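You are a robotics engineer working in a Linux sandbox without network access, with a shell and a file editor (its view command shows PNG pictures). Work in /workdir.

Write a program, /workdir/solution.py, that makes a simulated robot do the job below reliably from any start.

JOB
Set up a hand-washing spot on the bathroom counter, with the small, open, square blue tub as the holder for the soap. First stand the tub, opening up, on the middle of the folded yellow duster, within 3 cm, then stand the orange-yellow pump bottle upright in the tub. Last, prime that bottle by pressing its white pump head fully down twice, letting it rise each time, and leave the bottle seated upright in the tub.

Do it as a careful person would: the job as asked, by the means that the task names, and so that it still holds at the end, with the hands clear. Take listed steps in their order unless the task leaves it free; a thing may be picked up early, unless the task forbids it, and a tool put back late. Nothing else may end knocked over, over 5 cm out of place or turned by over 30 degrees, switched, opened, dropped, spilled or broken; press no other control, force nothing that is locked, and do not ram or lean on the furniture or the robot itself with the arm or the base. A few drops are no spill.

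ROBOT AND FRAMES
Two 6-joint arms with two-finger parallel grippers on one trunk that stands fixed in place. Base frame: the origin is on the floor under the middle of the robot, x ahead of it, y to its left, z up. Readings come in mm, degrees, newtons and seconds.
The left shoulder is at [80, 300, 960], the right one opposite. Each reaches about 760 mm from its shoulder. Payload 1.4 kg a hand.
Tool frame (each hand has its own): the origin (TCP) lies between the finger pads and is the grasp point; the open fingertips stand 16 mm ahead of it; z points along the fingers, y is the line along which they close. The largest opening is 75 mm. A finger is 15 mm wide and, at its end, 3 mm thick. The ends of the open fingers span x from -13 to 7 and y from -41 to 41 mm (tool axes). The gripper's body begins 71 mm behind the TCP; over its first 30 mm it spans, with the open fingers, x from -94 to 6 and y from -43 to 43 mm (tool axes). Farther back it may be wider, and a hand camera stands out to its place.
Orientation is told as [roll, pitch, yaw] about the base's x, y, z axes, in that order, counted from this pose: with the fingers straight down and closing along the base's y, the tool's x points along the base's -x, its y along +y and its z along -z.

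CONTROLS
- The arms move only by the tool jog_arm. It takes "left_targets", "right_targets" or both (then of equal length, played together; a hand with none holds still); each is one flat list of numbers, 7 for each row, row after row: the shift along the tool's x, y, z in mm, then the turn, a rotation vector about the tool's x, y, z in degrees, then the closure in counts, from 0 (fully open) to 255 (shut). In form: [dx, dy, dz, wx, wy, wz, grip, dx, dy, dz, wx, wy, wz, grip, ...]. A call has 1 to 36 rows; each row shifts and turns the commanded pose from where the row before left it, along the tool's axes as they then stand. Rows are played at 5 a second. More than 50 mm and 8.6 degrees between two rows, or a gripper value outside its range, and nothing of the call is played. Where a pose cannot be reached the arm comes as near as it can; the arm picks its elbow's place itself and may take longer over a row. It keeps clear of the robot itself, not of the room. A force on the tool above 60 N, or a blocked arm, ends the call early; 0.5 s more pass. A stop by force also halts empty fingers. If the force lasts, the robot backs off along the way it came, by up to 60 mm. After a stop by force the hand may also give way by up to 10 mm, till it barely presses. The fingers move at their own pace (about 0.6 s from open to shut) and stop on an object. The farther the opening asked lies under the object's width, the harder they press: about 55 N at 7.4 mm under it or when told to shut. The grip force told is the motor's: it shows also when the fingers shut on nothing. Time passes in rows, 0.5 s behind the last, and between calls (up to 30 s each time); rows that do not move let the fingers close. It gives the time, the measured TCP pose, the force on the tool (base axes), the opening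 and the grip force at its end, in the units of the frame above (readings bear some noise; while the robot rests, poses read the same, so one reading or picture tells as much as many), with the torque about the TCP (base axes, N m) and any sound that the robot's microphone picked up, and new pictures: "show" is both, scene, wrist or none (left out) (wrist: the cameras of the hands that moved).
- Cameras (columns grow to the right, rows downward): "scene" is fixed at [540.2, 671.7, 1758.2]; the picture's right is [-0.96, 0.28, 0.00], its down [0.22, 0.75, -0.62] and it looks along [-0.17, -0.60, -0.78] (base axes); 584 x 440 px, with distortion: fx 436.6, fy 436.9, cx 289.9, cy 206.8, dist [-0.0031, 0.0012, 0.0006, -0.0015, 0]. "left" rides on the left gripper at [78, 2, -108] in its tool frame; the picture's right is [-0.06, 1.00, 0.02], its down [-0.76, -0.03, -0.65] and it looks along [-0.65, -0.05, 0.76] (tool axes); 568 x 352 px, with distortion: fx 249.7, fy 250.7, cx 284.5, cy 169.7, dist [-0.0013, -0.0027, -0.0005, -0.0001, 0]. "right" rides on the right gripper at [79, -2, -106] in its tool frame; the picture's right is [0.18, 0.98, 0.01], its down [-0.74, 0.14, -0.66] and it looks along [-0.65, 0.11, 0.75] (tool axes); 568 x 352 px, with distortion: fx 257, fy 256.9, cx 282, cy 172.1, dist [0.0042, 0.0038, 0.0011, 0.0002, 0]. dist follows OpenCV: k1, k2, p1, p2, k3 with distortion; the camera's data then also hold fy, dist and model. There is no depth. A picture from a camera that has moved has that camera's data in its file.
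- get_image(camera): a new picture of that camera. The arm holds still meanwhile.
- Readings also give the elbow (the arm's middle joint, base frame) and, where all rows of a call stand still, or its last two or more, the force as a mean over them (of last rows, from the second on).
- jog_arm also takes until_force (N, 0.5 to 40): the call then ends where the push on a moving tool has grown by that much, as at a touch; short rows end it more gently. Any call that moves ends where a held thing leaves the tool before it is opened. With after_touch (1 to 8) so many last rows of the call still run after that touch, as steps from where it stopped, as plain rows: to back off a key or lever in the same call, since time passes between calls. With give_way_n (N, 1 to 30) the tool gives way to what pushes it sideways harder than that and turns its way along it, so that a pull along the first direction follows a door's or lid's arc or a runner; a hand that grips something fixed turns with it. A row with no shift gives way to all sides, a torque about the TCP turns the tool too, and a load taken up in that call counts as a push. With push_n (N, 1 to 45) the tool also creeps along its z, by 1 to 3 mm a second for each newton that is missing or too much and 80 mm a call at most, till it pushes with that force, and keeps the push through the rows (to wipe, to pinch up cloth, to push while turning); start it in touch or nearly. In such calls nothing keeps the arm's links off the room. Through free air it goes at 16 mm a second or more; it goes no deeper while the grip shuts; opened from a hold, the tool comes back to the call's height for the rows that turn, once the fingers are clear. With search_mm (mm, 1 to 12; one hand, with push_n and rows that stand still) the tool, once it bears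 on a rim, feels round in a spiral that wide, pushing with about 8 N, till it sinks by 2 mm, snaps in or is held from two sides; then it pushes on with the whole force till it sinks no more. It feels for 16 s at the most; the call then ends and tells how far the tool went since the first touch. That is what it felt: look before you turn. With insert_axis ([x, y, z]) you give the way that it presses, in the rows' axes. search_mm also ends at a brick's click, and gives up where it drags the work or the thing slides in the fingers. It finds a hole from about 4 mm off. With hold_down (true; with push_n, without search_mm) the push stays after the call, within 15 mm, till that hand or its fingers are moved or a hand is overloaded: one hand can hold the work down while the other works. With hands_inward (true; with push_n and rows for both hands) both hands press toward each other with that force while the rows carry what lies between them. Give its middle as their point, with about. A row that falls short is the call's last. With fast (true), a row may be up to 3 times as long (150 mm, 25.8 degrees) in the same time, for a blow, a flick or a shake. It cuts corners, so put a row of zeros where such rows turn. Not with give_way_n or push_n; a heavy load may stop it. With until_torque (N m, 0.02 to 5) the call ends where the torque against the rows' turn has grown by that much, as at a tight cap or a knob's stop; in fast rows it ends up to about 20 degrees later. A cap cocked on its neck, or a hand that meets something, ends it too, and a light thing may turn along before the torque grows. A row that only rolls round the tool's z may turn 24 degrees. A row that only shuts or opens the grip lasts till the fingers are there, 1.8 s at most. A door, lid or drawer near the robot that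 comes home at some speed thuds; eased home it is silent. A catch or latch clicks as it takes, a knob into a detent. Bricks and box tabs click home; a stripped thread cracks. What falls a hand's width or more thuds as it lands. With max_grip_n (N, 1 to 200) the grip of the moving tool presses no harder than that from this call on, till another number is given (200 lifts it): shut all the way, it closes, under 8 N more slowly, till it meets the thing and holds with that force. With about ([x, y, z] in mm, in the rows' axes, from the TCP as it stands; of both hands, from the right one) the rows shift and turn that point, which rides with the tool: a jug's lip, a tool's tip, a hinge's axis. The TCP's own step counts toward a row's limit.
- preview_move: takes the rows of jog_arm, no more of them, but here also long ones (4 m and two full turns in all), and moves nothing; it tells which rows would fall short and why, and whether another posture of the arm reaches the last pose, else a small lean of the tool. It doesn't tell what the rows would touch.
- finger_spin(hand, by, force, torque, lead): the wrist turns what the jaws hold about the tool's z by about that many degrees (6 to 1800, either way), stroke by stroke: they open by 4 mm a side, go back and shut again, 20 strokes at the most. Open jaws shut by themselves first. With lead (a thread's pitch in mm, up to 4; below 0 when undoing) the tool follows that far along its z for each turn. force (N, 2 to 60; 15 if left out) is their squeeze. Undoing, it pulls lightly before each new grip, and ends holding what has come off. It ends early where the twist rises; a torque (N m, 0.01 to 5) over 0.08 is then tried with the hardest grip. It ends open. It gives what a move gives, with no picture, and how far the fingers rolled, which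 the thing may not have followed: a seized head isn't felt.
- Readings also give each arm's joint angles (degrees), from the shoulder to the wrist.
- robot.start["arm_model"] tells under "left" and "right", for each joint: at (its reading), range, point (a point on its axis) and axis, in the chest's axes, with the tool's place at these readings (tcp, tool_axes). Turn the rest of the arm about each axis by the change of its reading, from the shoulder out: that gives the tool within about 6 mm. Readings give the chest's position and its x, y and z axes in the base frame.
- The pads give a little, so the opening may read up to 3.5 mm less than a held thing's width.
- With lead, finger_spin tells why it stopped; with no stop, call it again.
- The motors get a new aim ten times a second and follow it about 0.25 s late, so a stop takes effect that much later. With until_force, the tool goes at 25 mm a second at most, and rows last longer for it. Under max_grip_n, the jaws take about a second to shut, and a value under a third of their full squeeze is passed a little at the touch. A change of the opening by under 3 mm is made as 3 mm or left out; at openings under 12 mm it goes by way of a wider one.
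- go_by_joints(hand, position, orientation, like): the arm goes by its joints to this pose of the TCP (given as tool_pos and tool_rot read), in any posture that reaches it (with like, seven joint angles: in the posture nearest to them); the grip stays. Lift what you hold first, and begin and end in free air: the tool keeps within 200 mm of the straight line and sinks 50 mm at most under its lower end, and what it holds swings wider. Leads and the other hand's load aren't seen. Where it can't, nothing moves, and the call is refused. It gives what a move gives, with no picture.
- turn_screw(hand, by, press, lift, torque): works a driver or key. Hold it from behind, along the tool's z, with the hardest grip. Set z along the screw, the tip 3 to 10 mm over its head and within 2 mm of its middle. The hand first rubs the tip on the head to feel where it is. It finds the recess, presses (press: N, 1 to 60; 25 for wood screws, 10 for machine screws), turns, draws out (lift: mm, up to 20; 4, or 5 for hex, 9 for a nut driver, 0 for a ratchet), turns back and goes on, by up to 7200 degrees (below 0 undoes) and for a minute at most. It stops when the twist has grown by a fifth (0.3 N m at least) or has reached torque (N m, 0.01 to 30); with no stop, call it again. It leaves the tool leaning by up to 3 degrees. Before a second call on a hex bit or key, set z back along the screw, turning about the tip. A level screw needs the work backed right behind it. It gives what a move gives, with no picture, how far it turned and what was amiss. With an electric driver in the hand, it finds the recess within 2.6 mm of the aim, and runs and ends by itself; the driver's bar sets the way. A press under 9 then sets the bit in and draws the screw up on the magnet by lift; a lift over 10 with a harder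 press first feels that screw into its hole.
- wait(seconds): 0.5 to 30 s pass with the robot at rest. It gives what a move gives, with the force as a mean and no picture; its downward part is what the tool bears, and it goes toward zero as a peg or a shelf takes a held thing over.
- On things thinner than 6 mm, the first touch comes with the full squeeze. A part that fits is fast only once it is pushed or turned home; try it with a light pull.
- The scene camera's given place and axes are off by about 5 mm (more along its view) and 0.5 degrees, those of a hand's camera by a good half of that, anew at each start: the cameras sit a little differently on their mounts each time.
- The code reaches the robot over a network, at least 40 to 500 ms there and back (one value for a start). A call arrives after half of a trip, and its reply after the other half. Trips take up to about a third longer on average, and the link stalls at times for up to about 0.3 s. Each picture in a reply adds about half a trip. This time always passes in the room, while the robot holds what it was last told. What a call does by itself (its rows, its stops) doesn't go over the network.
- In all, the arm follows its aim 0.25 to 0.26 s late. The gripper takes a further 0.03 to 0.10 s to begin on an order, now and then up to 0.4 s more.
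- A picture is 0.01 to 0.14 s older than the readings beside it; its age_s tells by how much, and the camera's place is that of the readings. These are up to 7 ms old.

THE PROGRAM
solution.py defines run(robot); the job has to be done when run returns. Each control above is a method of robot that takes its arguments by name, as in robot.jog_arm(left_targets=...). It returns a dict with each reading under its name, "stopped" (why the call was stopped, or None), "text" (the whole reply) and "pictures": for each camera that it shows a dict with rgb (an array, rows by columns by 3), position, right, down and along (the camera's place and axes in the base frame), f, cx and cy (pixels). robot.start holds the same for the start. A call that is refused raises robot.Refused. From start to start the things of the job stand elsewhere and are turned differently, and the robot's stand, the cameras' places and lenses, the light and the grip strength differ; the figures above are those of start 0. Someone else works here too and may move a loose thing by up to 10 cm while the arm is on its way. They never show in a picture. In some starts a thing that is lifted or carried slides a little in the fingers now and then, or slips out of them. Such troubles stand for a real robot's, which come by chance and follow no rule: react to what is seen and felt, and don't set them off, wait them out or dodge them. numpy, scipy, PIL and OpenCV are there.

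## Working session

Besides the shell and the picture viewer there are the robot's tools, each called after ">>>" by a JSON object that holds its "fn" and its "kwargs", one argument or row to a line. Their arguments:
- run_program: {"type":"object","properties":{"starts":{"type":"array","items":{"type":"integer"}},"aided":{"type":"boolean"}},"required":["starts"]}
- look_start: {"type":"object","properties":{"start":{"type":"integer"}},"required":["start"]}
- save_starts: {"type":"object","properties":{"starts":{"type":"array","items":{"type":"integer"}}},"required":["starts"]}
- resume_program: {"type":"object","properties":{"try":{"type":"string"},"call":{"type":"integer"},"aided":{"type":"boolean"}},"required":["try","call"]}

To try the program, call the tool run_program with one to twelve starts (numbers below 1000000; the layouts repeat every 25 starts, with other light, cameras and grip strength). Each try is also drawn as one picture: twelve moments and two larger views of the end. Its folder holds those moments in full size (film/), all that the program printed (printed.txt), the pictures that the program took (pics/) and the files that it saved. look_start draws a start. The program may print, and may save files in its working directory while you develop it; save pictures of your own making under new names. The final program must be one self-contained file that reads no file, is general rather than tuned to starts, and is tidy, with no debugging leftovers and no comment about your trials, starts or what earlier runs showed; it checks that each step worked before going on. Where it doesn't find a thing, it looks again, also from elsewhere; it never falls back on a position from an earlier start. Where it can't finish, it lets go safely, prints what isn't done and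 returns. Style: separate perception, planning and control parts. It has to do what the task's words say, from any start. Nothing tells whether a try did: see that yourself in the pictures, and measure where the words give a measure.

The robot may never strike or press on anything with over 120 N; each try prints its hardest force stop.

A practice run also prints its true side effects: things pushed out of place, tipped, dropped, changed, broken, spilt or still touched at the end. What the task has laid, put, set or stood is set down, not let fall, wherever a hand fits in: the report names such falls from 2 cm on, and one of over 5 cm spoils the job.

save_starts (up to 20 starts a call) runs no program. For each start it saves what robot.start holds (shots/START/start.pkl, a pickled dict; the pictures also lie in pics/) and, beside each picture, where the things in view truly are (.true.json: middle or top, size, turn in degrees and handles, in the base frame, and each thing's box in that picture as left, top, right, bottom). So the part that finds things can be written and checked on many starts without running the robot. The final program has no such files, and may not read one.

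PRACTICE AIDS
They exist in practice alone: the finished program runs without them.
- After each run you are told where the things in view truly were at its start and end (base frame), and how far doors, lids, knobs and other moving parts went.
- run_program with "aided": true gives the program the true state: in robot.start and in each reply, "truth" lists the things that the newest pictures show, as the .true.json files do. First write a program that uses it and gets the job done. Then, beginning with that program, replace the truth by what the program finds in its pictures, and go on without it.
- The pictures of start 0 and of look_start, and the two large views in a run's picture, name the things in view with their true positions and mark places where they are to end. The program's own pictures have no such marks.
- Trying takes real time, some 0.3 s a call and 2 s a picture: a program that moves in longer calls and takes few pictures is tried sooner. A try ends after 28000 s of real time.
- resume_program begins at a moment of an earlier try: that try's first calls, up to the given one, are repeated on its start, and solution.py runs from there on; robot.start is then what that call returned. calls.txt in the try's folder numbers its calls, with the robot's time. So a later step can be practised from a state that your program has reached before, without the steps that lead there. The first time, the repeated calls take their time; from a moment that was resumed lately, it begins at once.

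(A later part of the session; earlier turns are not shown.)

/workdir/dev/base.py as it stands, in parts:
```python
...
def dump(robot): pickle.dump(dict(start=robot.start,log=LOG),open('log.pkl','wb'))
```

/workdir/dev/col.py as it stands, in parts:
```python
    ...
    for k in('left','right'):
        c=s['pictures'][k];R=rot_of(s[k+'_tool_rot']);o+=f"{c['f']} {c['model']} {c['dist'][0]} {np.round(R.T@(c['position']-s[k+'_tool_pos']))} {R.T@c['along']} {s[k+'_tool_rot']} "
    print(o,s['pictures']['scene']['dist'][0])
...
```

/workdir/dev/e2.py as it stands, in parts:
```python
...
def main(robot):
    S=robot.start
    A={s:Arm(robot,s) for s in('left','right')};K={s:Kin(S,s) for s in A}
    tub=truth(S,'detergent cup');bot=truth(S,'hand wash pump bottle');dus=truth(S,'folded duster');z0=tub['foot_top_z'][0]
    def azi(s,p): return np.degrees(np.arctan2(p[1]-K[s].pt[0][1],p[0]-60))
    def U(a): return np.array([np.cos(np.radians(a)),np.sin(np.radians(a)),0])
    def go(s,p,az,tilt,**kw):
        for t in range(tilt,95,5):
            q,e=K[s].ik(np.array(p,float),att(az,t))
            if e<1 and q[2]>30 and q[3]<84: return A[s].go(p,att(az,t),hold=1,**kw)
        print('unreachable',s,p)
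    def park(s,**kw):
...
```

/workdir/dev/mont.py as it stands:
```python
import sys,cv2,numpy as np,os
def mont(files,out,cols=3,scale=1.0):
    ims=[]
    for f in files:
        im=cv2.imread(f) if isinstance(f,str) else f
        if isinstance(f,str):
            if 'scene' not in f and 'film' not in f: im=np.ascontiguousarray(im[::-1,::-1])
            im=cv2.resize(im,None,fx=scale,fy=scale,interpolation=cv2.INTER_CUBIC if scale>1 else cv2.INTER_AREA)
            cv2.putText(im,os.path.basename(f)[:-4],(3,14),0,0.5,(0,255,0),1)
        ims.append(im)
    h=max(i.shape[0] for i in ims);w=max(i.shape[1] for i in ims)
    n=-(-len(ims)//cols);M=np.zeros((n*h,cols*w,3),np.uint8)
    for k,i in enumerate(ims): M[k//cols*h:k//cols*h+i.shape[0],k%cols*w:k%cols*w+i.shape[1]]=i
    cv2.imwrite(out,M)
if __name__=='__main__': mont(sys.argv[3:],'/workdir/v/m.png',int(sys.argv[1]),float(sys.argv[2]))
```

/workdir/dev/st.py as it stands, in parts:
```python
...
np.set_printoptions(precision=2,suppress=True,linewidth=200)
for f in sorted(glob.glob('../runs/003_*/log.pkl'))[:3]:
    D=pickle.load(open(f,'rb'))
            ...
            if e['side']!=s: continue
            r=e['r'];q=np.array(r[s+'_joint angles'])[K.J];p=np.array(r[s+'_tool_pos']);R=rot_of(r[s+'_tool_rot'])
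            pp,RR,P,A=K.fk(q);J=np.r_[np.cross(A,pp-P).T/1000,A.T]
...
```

```bash
cd /workdir/dev; cat > cm.py <<'E'
import pickle,glob,numpy as np,cv2
from mont import mont
def ramp(x,a,b): return np.clip((x-a)/(b-a),0,1)
def maps(rgb):
    s=cv2.GaussianBlur(rgb.astype(np.float32),(0,0),0.7)
    L=np.log(s+8);red=L[...,0]-L[...,1];blue=L[...,2]-L[...,1];lum=L[...,1]
    plain=(lum>np.percentile(lum,60))&(np.abs(red-0.13)<0.2)&(np.abs(blue+0.13)<0.2)
    red=red-np.median(red[plain]);blue=blue-np.median(blue[plain]);lum=lum-np.median(lum[plain])
    return red,blue,lum
if __name__=='__main__':
    ims=[]
    for f in ['003_start4/pics/006_right','003_start7/pics/005_right','003_start14/pics/010_left','003_start9/pics/011_left','003_start14/pics/004_scene','003_start1/pics/006_right']:
        im=cv2.imread('../runs/'+f+'.png')
        if 'scene' not in f: im=im[::-1,::-1]
        r,b,l=maps(im[...,::-1])
        tub=ramp(b-r,0.2,0.5)*ramp(-r,0.06,0.16)*ramp(b+r,-0.3,-0.15)
        warm=ramp(r-b,0.2,0.55)
        hue=np.degrees(np.arctan2(r,-b))
        bot=warm*ramp(hue,10,17);dus=ramp(-b,0.15,0.5)*ramp(-hue,-20,-13)
        ims+= [np.ascontiguousarray(im[:352,:568]),np.uint8(np.dstack([tub,dus,bot])*255)[:352,:568]]
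    ims=[cv2.resize(i,None,fx=.75,fy=.75,interpolation=cv2.INTER_AREA) for i in ims]
    mont(ims,'/workdir/v/m.png',4)
E
python3 cm.py
```

```text
(no output)
```

View /workdir/v/m.png

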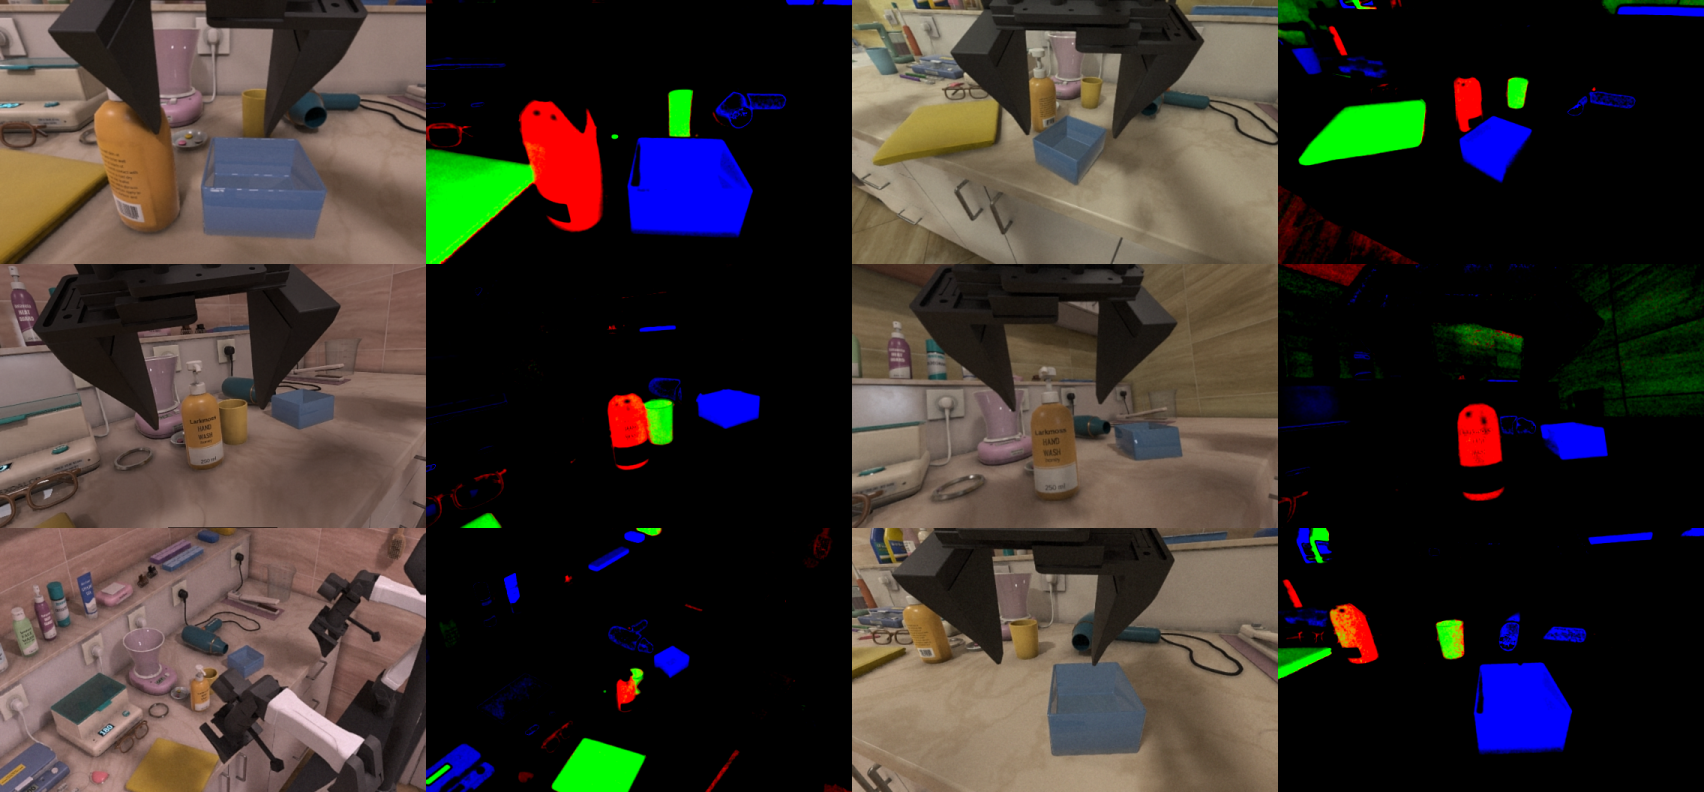

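```bash
cd /workdir/dev; cat > p0_head.py <<'E'
"""Set up a hand-washing spot: tub on the duster, pump bottle in the tub, pump primed twice.

Lengths are in mm, angles in degrees and forces in N, all in the robot's base frame.
"""
import itertools

import cv2
import numpy as np
from scipy.spatial.transform import Rotation

SIDES = ("left", "right")
UP = np.array([0.0, 0.0, 1.0])
FINGERS_DOWN = np.diag([-1.0, 1.0, -1.0])


class Trouble(Exception):
    """A step did not work."""


# ======================================================================================
# Geometry
# ======================================================================================

def turn(vector):
    """Rotation matrix of a rotation vector."""
    return cv2.Rodrigues(np.radians(np.asarray(vector, float)))[0]


def turn_vector(matrix):
    return Rotation.from_matrix(matrix).as_rotvec(degrees=True)


def heading(angle):
    """Level unit vector at this angle from the x axis."""
    return np.array([np.cos(np.radians(angle)), np.sin(np.radians(angle)), 0.0])


def bearing(vector):
    return float(np.degrees(np.arctan2(vector[1], vector[0])))


def level(vector):
    return np.array([vector[0], vector[1], 0.0])


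def length(vector):
    return float(np.linalg.norm(vector))


def wrap(angle, period=360.0):
    return (angle + period / 2) % period - period / 2


def ramp(value, low, high):
    return np.clip((value - low) / (high - low), 0, 1)


class Pose:
    """A place and an orientation; `a @ b` chains poses, `pose(points)` maps points."""

    def __init__(self, pos=(0, 0, 0), rot=np.eye(3)):
        self.pos, self.rot = np.array(pos, float), np.array(rot, float)

    def __matmul__(self, other):
        return Pose(self(other.pos), self.rot @ other.rot)

    def __call__(self, points):
        return np.asarray(points, float) @ self.rot.T + self.pos

    def inverse(self):
        return Pose(-self.rot.T @ self.pos, self.rot.T)

    def shifted(self, shift):
        return Pose(self.pos + shift, self.rot)

    def stepped(self, step):
        """Shifted by step[:3] and turned about its own place by step[3:6], in base axes."""
        return Pose(self.pos + step[:3], turn(step[3:6]) @ self.rot)

    def step_to(self, other):
        return np.r_[other.pos - self.pos, turn_vector(other.rot @ self.rot.T)]

    def lean(self):
        """Angle between the pose's z axis and the vertical."""
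        return float(np.degrees(np.arccos(np.clip(self.rot[2, 2], -1, 1))))


def attitude(azimuth, tilt):
    """Tool orientation with the fingers raised from straight down by tilt, toward azimuth."""
    return turn([0, 0, azimuth]) @ turn([0, -tilt, 0]) @ FINGERS_DOWN


def tool_reading(reply, side):
    angles = Rotation.from_euler("xyz", reply[side + "_tool_rot"], degrees=True)
    return Pose(reply[side + "_tool_pos"], angles.as_matrix() @ FINGERS_DOWN)


def carry_over(origin, point):
    """Matrix that tells how a small step of a body about origin moves its pose at point."""
    matrix = np.eye(6)
    matrix[:3, 3:] = np.radians(np.cross(np.eye(3), point - origin).T)
    return matrix


E
cat > t1.py <<'E'
from p0_head import *
import pickle,glob
from cm import maps
from mont import mont
np.set_printoptions(precision=1,suppress=True,linewidth=200)
def box(a,b,h,z0=0): return np.array(list(itertools.product((-a,a),(-b,b),(z0,h))),float)
def lathe(prof,n=32):
    a=np.linspace(0,2*np.pi,n,endpoint=False)
    return np.concatenate([np.c_[r*np.cos(a),r*np.sin(a),np.full(n,z)] for z,r in prof])
PROF=[(0,.85),(3,.95),(7,1),(100,1),(108,.95),(115,.8),(120,.58),(122,.42)]
class View:
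    def __init__(s,pic):
        s.pose=Pose(pic['position'],Rotation.from_matrix(np.array([pic['right'],pic['down'],pic['along']]).T).as_matrix())
        s.f=np.array([pic['f'],pic['fy']]);s.c=np.array([pic['cx'],pic['cy']]);s.d=pic['dist'];s.rgb=pic['rgb'].astype(np.float32)
        r,b,l=maps(pic['rgb']);hue=np.degrees(np.arctan2(r,-b))
        s.m=dict(tub=ramp(b-r,0.2,0.5)*ramp(-r,0.06,0.16)*ramp(b+r,-0.25,-0.12),bottle=ramp(r-b,0.2,0.55)*ramp(hue,8,15),duster=ramp(-b,0.15,0.5)*ramp(-hue,-22,-15))
        s.dark=ramp(-l,0.55,0.8)*ramp(-np.hypot(r+.07,b-.1),-.3,-.2)
    def proj(s,P,pose=None):
        X=(pose or s.pose).inverse()(P);u=X[:,:2]/np.maximum(X[:,2:],1);r2=np.minimum((u**2).sum(1,keepdims=True),3);k1,k2,p1,p2,k3=s.d;x,y=u[:,:1],u[:,1:]
        return (u*(1+k1*r2+k2*r2**2)+np.c_[2*p1*x*y+p2*(r2+2*x*x),p1*(r2+2*y*y)+2*p2*x*y])*s.f+s.c
def samp(im,u): return cv2.remap(im,u[...,0].astype(np.float32),u[...,1].astype(np.float32),cv2.INTER_LINEAR,borderMode=cv2.BORDER_REPLICATE)
def edges(v,name,V,pose,reach):
    X=pose.inverse()(V)
    if X[:,2].min()<20: return np.zeros((0,3)),np.zeros((0,2)),np.zeros((0,2))
    u=X[:,:2]/X[:,2:];h=cv2.convexHull(u.astype(np.float32),returnPoints=False).ravel();h=np.r_[h,h[0]]
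    d=np.r_[0,np.cumsum(np.linalg.norm(np.diff(u[h],axis=0),axis=1))];t=(np.arange(90)+.5)/90*d[-1]
    at=lambda t:np.c_[tuple(np.interp(t,d,V[h,i]) for i in range(3))]
    P=at(t);px=v.proj(P,pose);T=v.proj(at(t+1e-4),pose)-px;n=np.c_[T[:,1],-T[:,0]];n/=np.linalg.norm(n,axis=1)[:,None]+1e-12
    o=np.arange(-reach-4,reach+5);pr=samp(v.m[name],px[:,None]+n[:,None]*o[:,None])
    st=cv2.filter2D(pr,-1,np.array([[1,1,1,1,0,-1,-1,-1,-1]])/4)[:,4:-4];k=np.argmax(st-0.1*np.abs(o[4:-4])/reach,1);q=st[np.arange(90),k]
    e=px+n*o[4:-4][k][:,None];f=np.arange(-3,3.1,.5);g=e[:,None]+n[:,None]*f[:,None];c=samp(v.rgb,g);a=c[:,:2].mean(1);b=c[:,-2:].mean(1)
    al=np.clip(np.einsum('ijk,ik->ij',c-b[:,None],a-b)/((a-b)**2+1).sum(1)[:,None],0,1);e=e+n*((al.mean(1)-.5)*6.5)[:,None]
    H,W=v.dark.shape
    ok=(q>0.35)&(samp(v.dark,g+n[:,None])[:,-3:].max(1)<.4)&(e[:,0]>3)&(e[:,0]<W-4)&(e[:,1]>3)&(e[:,1]<H-4)
    return P[ok],n[ok],e[ok]
def things(T,prof=PROF):
    T={x['name']:x for x in T};o={}
    t=T.get('detergent cup')
    if t:o['tub']=Pose([*t['centre'][:2],t['foot_top_z'][0]],turn([0,0,t['yaw']]))(box(45,50,55))
    t=T.get('hand wash pump bottle')
    if t:o['bottle']=Pose([*t['centre'][:2],t['foot_top_z'][0]],turn([0,0,t['yaw']]))(lathe(prof)*[30,25,1])
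    t=T.get('folded duster')
    if t:c=np.array(t['corners']);o['duster']=np.r_[np.c_[c[:,:2],[t['top_z']-19]*4],np.c_[c[:,:2],[t['top_z']]*4]]
    return o
def fitcam(v,O):
    pose=v.pose
    for reach in(40,40,25,15,8,4,3,3):
        E=[edges(v,k,V,pose,reach) for k,V in O.items()];P,n,e=[np.concatenate(x) for x in zip(*E)]
        for it in range(3):
            res=lambda p:((v.proj(P,p)-e)*n).sum(1)
            r=res(pose);J=np.array([(res(pose.stepped(d*.01))-r)/.01 for d in np.eye(6)]).T
            w=1/(1+(r/max(.6,reach/5))**2)/max(1,reach/4)**2;pr=np.diag(1/np.array([10,10,10,4,4,4.])**2)
            pose=pose.stepped(-np.linalg.solve(J.T*w@J+pr,J.T*w@r+pr@v.pose.step_to(pose)))
    return pose,P,e,r
if __name__=='__main__':
  ims=[];OUT=[]
  for f in ['../runs/002_start0/log.pkl']+sorted(glob.glob('../runs/003_*/log.pkl')):
    D=pickle.load(open(f,'rb'));print(f);T={x['name']:x for x in D['start']['truth']};rows=[]
    for e in D['log']:
        r=e['r'];T.update({x['name']:x for x in r['truth']})
        for s,pic in r['pictures'].items():
            if e['tag'] in('','side'): continue
            v=View(pic);pose,P,ed,res=fitcam(v,things(T.values()))
            if s=='scene': d=v.pose.step_to(pose);q=''
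            else:
                t=tool_reading(r,s);tt=pose@v.pose.inverse()@t;d=t.step_to(tt);q=np.round(r[s+'_joint angles'])[[0,1,3,4,5,6]];OUT.append((f,s,r[s+'_joint angles'],d,len(res)));d=np.r_[d,t.rot.T@d[:3],t.rot.T@d[3:]]
            rows.append(f"{s[0]} {e['tag'][:3]} {len(res)} {np.median(np.abs(res)):.2f} {d}")
            im=np.ascontiguousarray(pic['rgb'][...,::-1])
            for a,b in zip(v.proj(P,pose),ed): cv2.line(im,np.int32(a.round()),np.int32(b.round()),(0,0,255),1);im[int(round(b[1])),int(round(b[0]))]=(0,255,0)
            ims.append(im[::-1,::-1])
    print('\n'.join(sorted(rows,key=lambda x:x[0])))
  mont(ims[15:24],'/workdir/v/m.png',3);pickle.dump(OUT,open('errs.pkl','wb'))
E
python3 t1.py
```

```text
../runs/002_start0/log.pkl
l up 96 0.20 [-1.5 -6.   8.7 -0.4  4.  -2.8  1.4 -5.9 -8.7  0.5  4.   2.8]
l loo 139 0.26 [-3.3  1.7 -0.5  0.   4.  -3.9  3.3  1.7 -0.3  1.   4.   3.8]
l loo 169 0.51 [-3.   9.7 -9.1  3.2  2.2 -3.4 10.9  6.9  4.2  0.2  3.5  3.8]
l loo 142 0.36 [ -0.1   9.8 -12.6   4.6   2.1  -3.2  12.6   8.4   5.1   0.3   4.1   4.3]
l loo 148 0.44 [  1.8   9.9 -18.1   5.    2.1  -3.   16.8   9.4   7.4   0.7   4.4   4.4]
r up 171 0.41 [-13.8  15.1  21.6  -0.    0.8  -6.6  13.8  15.1 -21.6  -0.    0.7   6.7]
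r loo 170 0.56 [-16.5   9.9  17.8   0.6   0.6  -6.4  10.3  11.  -21.4   1.1   0.6   6.4]
r loo 160 0.27 [-11.6  -0.5   6.3   1.7  -0.2  -4.    6.6   5.7 -10.    0.4  -1.    4.2]
r loo 202 0.36 [-12.6  -2.    5.5   1.7  -0.3  -3.8   8.4   5.   -9.9   0.4  -1.1   4. ]
r awa 180 0.23 [-10.2   1.8   8.9   1.2  -1.1  -4.2   8.2   2.5 -10.7  -0.3  -1.2   4.3]
s up 236 0.43 [ 0.9  1.9 -1.   0.4  0.1  0.5]
s up 237 0.42 [ 0.9  1.6 -0.4  0.5  0.1  0.5]
s loo 215 0.34 [-1.1  0.9  1.5  0.6 -0.   0.5]
../runs/003_start0/log.pkl
l par 152 0.37 [-3.8  3.9 -5.6  1.4  3.  -3.7  6.4  3.2  3.3  0.8  3.2  3.7]
l dus 128 0.31 [-7.4  0.7 -2.2 -0.2  3.  -3.7  7.8  0.5  0.1  1.3  3.   3.5]
l bot 162 0.51 [ -3.7   9.9 -10.4   3.8   1.9  -3.3  12.6   6.8   3.9  -0.    3.5   4. ]
l bot 145 0.48 [  2.3   8.8 -17.3   5.    2.   -3.   15.6   8.8   7.7   0.6   4.3   4.4]
r par 187 0.58 [-13.1   0.4  -2.7   2.7  -2.5  -3.5  12.8   2.6  -2.9  -0.6  -2.9   4.1]
r tub 179 0.50 [-16.9  13.2  16.4   1.    0.4  -5.8   9.6  14.4 -20.8   1.    0.3   5.9]
r tub 139 0.29 [-16.2   2.3   8.8   1.7   0.1  -4.6   6.5  10.4 -14.    1.   -0.8   4.7]
s par 240 0.42 [ 1.   2.3 -1.3  0.4  0.1  0.5]
../runs/003_start1/log.pkl
l par 233 0.41 [-2.8 -1.9  5.9  2.4 -3.7 -1.5 -0.3 -2.4 -6.3 -2.  -3.2  2.6]
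l dus 132 0.27 [-2.6 -2.6  2.8  2.6 -3.4 -2.4  1.9 -2.5 -3.4 -1.7 -3.4  3. ]
l bot 180 0.50 [ -9.8  -2.2  10.1   2.5  -4.2  -0.8   1.6  -4.7 -13.4  -2.3  -3.4   2.7]
l bot 106 0.46 [ -7.9  -1.2   9.9   2.5  -4.2  -0.3  -3.9  -3.2 -11.7  -1.7  -3.4   3. ]
r par 164 0.38 [-11.3  -0.1   3.1   2.5   0.1  -2.8   8.8   1.8  -7.6  -1.   -0.3   3.6]
r tub 153 0.30 [-6.1 -6.7  5.8  2.3  0.6 -2.8  4.6 -5.6 -8.  -1.2  0.2  3.4]
r tub 177 0.37 [ -3.5 -10.8   3.1   2.5   1.1  -2.1   5.3  -8.1  -6.7  -1.3  -0.2   3.2]
s par 251 0.45 [ 0.9  2.  12.1 -0.5  0.9 -0. ]
../runs/003_start14/log.pkl
l par 167 0.40 [-2.6 -5.6 -1.6 -2.  -3.1  1.2  2.1 -6.   0.8  0.9 -3.4 -1.7]
l dus 142 0.37 [-2.1 -5.2 -0.4 -1.8 -3.2  1.5  2.2 -5.2 -0.2  1.4 -3.2 -1.9]
l bot 138 0.31 [-10.9  -1.3   9.4  -2.   -1.2   1.1   2.   -6.1 -12.9   0.4  -1.9  -1.6]
l bot 131 0.45 [-11.1   0.5   9.4  -1.8  -0.6   0.3  -1.9  -4.6 -13.7   0.5  -1.4  -1.3]
r par 190 0.30 [-16.5   8.8  -1.1   1.6   1.1  -3.   13.9  11.4  -5.3  -0.3   0.9   3.5]
r tub 166 0.49 [-13.4   2.6   8.6   1.    2.9  -3.1   8.9   5.  -12.5  -0.3   2.7   3.4]
r tub 106 0.36 [-7.5  2.5 -1.5  1.4  1.9 -2.1  7.5  0.9 -2.6  0.2  2.2  2.3]
s par 219 0.40 [ 0.9  8.3  5.4  0.   0.2 -0.5]
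../runs/003_start4/log.pkl
l par 221 0.38 [-3.1 -2.2  6.2  0.6 -4.1 -3.  -0.1 -2.7 -6.8  0.1 -4.   3.3]
l dus 212 0.32 [-1.4 -3.9  4.3 -0.3 -3.6 -3.1 -1.4 -4.1 -4.1  0.3 -3.5  3.1]
l bot 167 0.43 [ -6.8  -4.9  13.6   0.1  -2.6  -3.   -5.7  -8.2 -12.5   0.4  -1.9   3.5]
l bot 135 0.45 [-11.3  -4.9  14.3   1.7  -3.5  -2.5  -8.4 -10.9 -12.9   0.1  -1.6   4.3]
r par 175 0.55 [-9.5 -4.7  2.2  0.7 -2.7  1.5  8.4 -3.  -6.2 -0.8 -2.8 -1.3]
r tub 211 1.05 [-14.6  -0.1   6.3   0.5  -3.   -0.5  10.8   4.8 -10.7   0.7  -3.    0.3]
r tub 153 0.95 [-0.7  4.7  5.5  0.3  0.7 -0.4 -1.6  4.6 -5.4 -0.   0.7  0.4]
s par 130 0.35 [  7.9 -10.2   6.3   0.3   0.3   0.3]
../runs/003_start7/log.pkl
l par 222 0.50 [-8.2  0.3  5.6 -1.9 -1.9  0.8  5.  -1.1 -8.5  1.1 -2.2 -1.4]
l dus 202 0.37 [-1.4  1.5 -0.7 -2.6 -1.2  0.4  2.1  0.7  0.   1.5 -2.1 -1. ]
l bot 175 0.77 [-6.2  2.6  2.6 -2.  -0.3  0.3  3.8 -2.  -5.8  0.9 -1.5 -1. ]
l bot 150 0.68 [-5.7  4.3  3.9 -1.4 -0.3 -0.5  0.8 -0.3 -8.1  0.9 -1.1 -0.5]
r par 180 0.30 [-12.2   0.7   7.5   0.   -1.   -2.2   7.6   2.8 -11.8   1.   -1.    2. ]
r tub 191 0.39 [-12.8   0.4   8.5  -0.2  -1.2  -2.5   8.7   3.6 -12.1   1.3  -1.1   2.2]
r tub 139 0.36 [-5.3  2.   4.5  0.6 -1.2 -1.7  2.7  0.3 -6.7  0.1 -0.9  2. ]
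s par 170 0.37 [ 7.7 -2.4 -0.4  0.3  0.5 -0.3]
../runs/003_start9/log.pkl
l par 162 0.41 [ 3.2  2.8  4.1  1.5 -3.5  0.6 -4.1  3.4 -2.6 -2.2 -3.2  0.3]
l dus 160 0.51 [-0.3 -1.8 -0.9  2.3 -4.5  0.9  0.6 -1.8  0.7 -2.3 -4.6 -0.1]
l bot 135 0.36 [ -2.6  -4.2  12.1   1.4  -3.5   1.3  -6.5  -4.9 -10.2  -3.   -2.5   0.5]
l bot 144 0.32 [-5.1 -4.5 13.8  0.3 -2.9  1.5 -9.8 -6.4 -9.9 -2.1 -2.5  0.5]
r par 143 0.37 [-24.2  -0.6  -0.3  -2.4  -0.2  -1.   21.8   3.5  -9.7   2.6   0.2  -0.1]
r tub 169 0.73 [-21.5  -4.1  16.8  -3.3   2.3  -1.8  14.6   1.8 -23.3   3.    3.1   0.8]
r tub 181 0.75 [-10.2 -15.9   3.1  -2.2   0.5   0.2  14.8   0.8 -12.    0.5   2.2  -0.6]
s par 247 0.64 [ 2.3  8.1 20.8 -0.3  0.3 -0.4]
```

```bash
cd /workdir/dev; cat > t2.py <<'E'
from t1 import *
np.set_printoptions(precision=2,suppress=True,linewidth=200)
data=[]
for f in ['../runs/002_start0/log.pkl']+sorted(glob.glob('../runs/003_*/log.pkl')):
    D=pickle.load(open(f,'rb'));T={x['name']:x for x in D['start']['truth']}
    for e in D['log']:
        r=e['r'];T.update({x['name']:x for x in r['truth']})
        if 'start4' in f and e['tag']=='tub': continue
        for s,pic in r['pictures'].items():
            if e['tag'] not in('','side') and s!='scene': data.append((View(pic),dict(T)))
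ZS=[0,2,5,10,95,102,108,113,117,120]
x=np.array([45,50,55, 30,25, .8,.92,.98,1,1,1,.95,.86,.73,.58,122, 0,0,0,0,3,0.])
def model(T,x):
    o={};t=T['detergent cup'];z0=t['foot_top_z'][0]
    o['tub']=Pose([*t['centre'][:2],z0],turn([0,0,t['yaw']]))(box(*x[:3]))
    t=T['hand wash pump bottle'];rr=x[5:15].copy();rr[3:5]=1
    o['bottle']=Pose([*t['centre'][:2],z0],turn([0,0,t['yaw']]))(lathe(list(zip(ZS,rr))+[(x[15],.4)])*[x[3],x[4],1])
    t=T['folded duster'];c=np.array(t['corners']);d=c[1]-c[0]+c[2]-c[3];a=length(d[:2])/4;b=length((c[2]-c[1]+c[3]-c[0])[:2])/4
    V=[]
    for z,m in((0,x[16]),(10,x[17]),(19.5+x[19],x[18])):
        for sx,sy in itertools.product((-1,1),(-1,1)): V+=[[sx*(a+m),sy*(b+m-x[20]),z],[sx*(a+m-x[20]),sy*(b+m),z]]
    o['duster']=Pose([*c.mean(0)[:2],z0],turn([0,0,bearing(d)]))(V)
    return o
for v,T in data[::7]:
    c=np.array(T['folded duster']['corners']);print(np.linalg.norm((c-np.roll(c,1,0))[:,:2],axis=1),c.mean(0)-T['folded duster']['centre'])
def support(v,pose,V,n,e): return (v.proj(V,pose)@n.T).max(0)-(e*n).sum(1)
for it in range(4):
    H=np.eye(len(x))*1;g=np.zeros(len(x));tot=[]
    for v,T in data:
        O=model(T,x);pose=fitcam(v,O)[0];E={k:edges(v,k,V,pose,3) for k,V in O.items()}
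        import copy;v0=copy.copy(v);v0.d=np.zeros(5);K=np.array([[v.f[0],0,v.c[0]],[0,v.f[1],v.c[1]],[0,0,1]])
        E={k:cv2.undistortPoints(e[2][:,None],K,np.array(v.d),P=K)[:,0] for k,e in E.items() if len(e[0])}
        def res(pose,O):
            out=[]
            for k,e in E.items():
                u=v0.proj(O[k],pose);h=u[cv2.convexHull(u.astype(np.float32),returnPoints=False).ravel()];t=np.roll(h,-1,0)-h;n=np.c_[t[:,1],-t[:,0]];n/=np.linalg.norm(n,axis=1)[:,None]
                out.append((e@n.T-(h*n).sum(1)).max(1))
            return np.concatenate(out)
        r=res(pose,O)-x[-1];Jc=np.array([(res(pose.stepped(d*.01),O)-x[-1]-r)/.01 for d in np.eye(6)]).T
        Jx=np.array([(res(pose,model(T,x+d*.001))-(x+d*.001)[-1]-r)/.001 for d in np.eye(len(x))]).T
        w=1/(1+(r/.5)**2);A=np.linalg.inv(Jc.T*w@Jc+1e-3*np.eye(6));B=Jx.T*w@Jc
        H+=Jx.T*w@Jx-B@A@B.T;g+=Jx.T*w@r-B@A@(Jc.T*w@r);tot.append(np.median(np.abs(r)))
    x=x-np.linalg.solve(H,g);print(np.mean(tot),x)
E
python3 t2.py
```

```text
[195.06 193.4  196.99 192.87] [-1.  0. -1.]
[195.06 193.4  196.99 192.87] [-1.  0. -1.]
[195.06 193.4  196.99 192.87] [-1.  0. -1.]
[196.17 195.26 195.66 193.94] [-0.25 -0.75 -3.25]
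[193.06 196.47 192.09 196.22] [ 0.   -0.25 -0.25]
[195.44 193.88 195.13 192.92] [ 0.   -0.25 -0.5 ]
[193.89 196.96 194.98 195.27] [ 0.   -0.5  -1.75]
[193.6  195.21 193.6  195.21] [-0.5   0.5  -0.25]
0.4301528854305838 [ 44.6   49.57  55.2   30.22  25.24   0.9    0.97   0.98   1.     1.     1.01   0.93   0.84   0.69   0.53 121.15   0.09   0.26   0.73  -0.18   3.54  -0.32]
0.43365874722650516 [ 44.36  49.4   55.28  30.32  25.32   0.93   0.97   0.95   1.     1.     1.01   0.92   0.83   0.67   0.48 120.5    0.04   0.26   1.39  -0.68   4.06  -0.42]
0.46377390539933055 [ 44.34  49.4   55.43  30.43  25.46   0.94   0.96   0.95   1.     1.     1.01   0.91   0.83   0.68   0.44 120.8    0.08   0.26   1.84  -0.87   4.48  -0.52]
0.5160788772885145 [ 44.23  49.31  55.29  30.37  25.42   0.94   0.96   0.95   1.     1.     1.01   0.91   0.83   0.66   0.44 120.03  -0.14   0.26   2.25  -1.26   4.96  -0.48]
```

```bash
cd /workdir/dev; cat > t3.py <<'E'
from t1 import *
ims=[];R=[]
for i in range(15):
    s=pickle.load(open(f'../shots/{i}/start.pkl','rb'))
    for k in SIDES:
        v=View(s['pictures'][k]);t=tool_reading(s,k);o=[]
        for sg in(-1,1):
            P=np.array([4,sg*(s[k+'_width']/2+1.5),15]);u=v.proj(t([P]))[0];c=np.round(u).astype(int)
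            g=v.rgb[c[1]-20:c[1]+21,c[0]-20:c[0]+21]
            im=cv2.resize(np.uint8(g[...,::-1]),None,fx=3,fy=3,interpolation=2);cv2.circle(im,np.int32((u-c+20.5)*3),2,(0,255,0));ims.append(im)
mont(ims,'/workdir/v/m.png',12)
E
python3 t3.py
```

```text
(no output)
```

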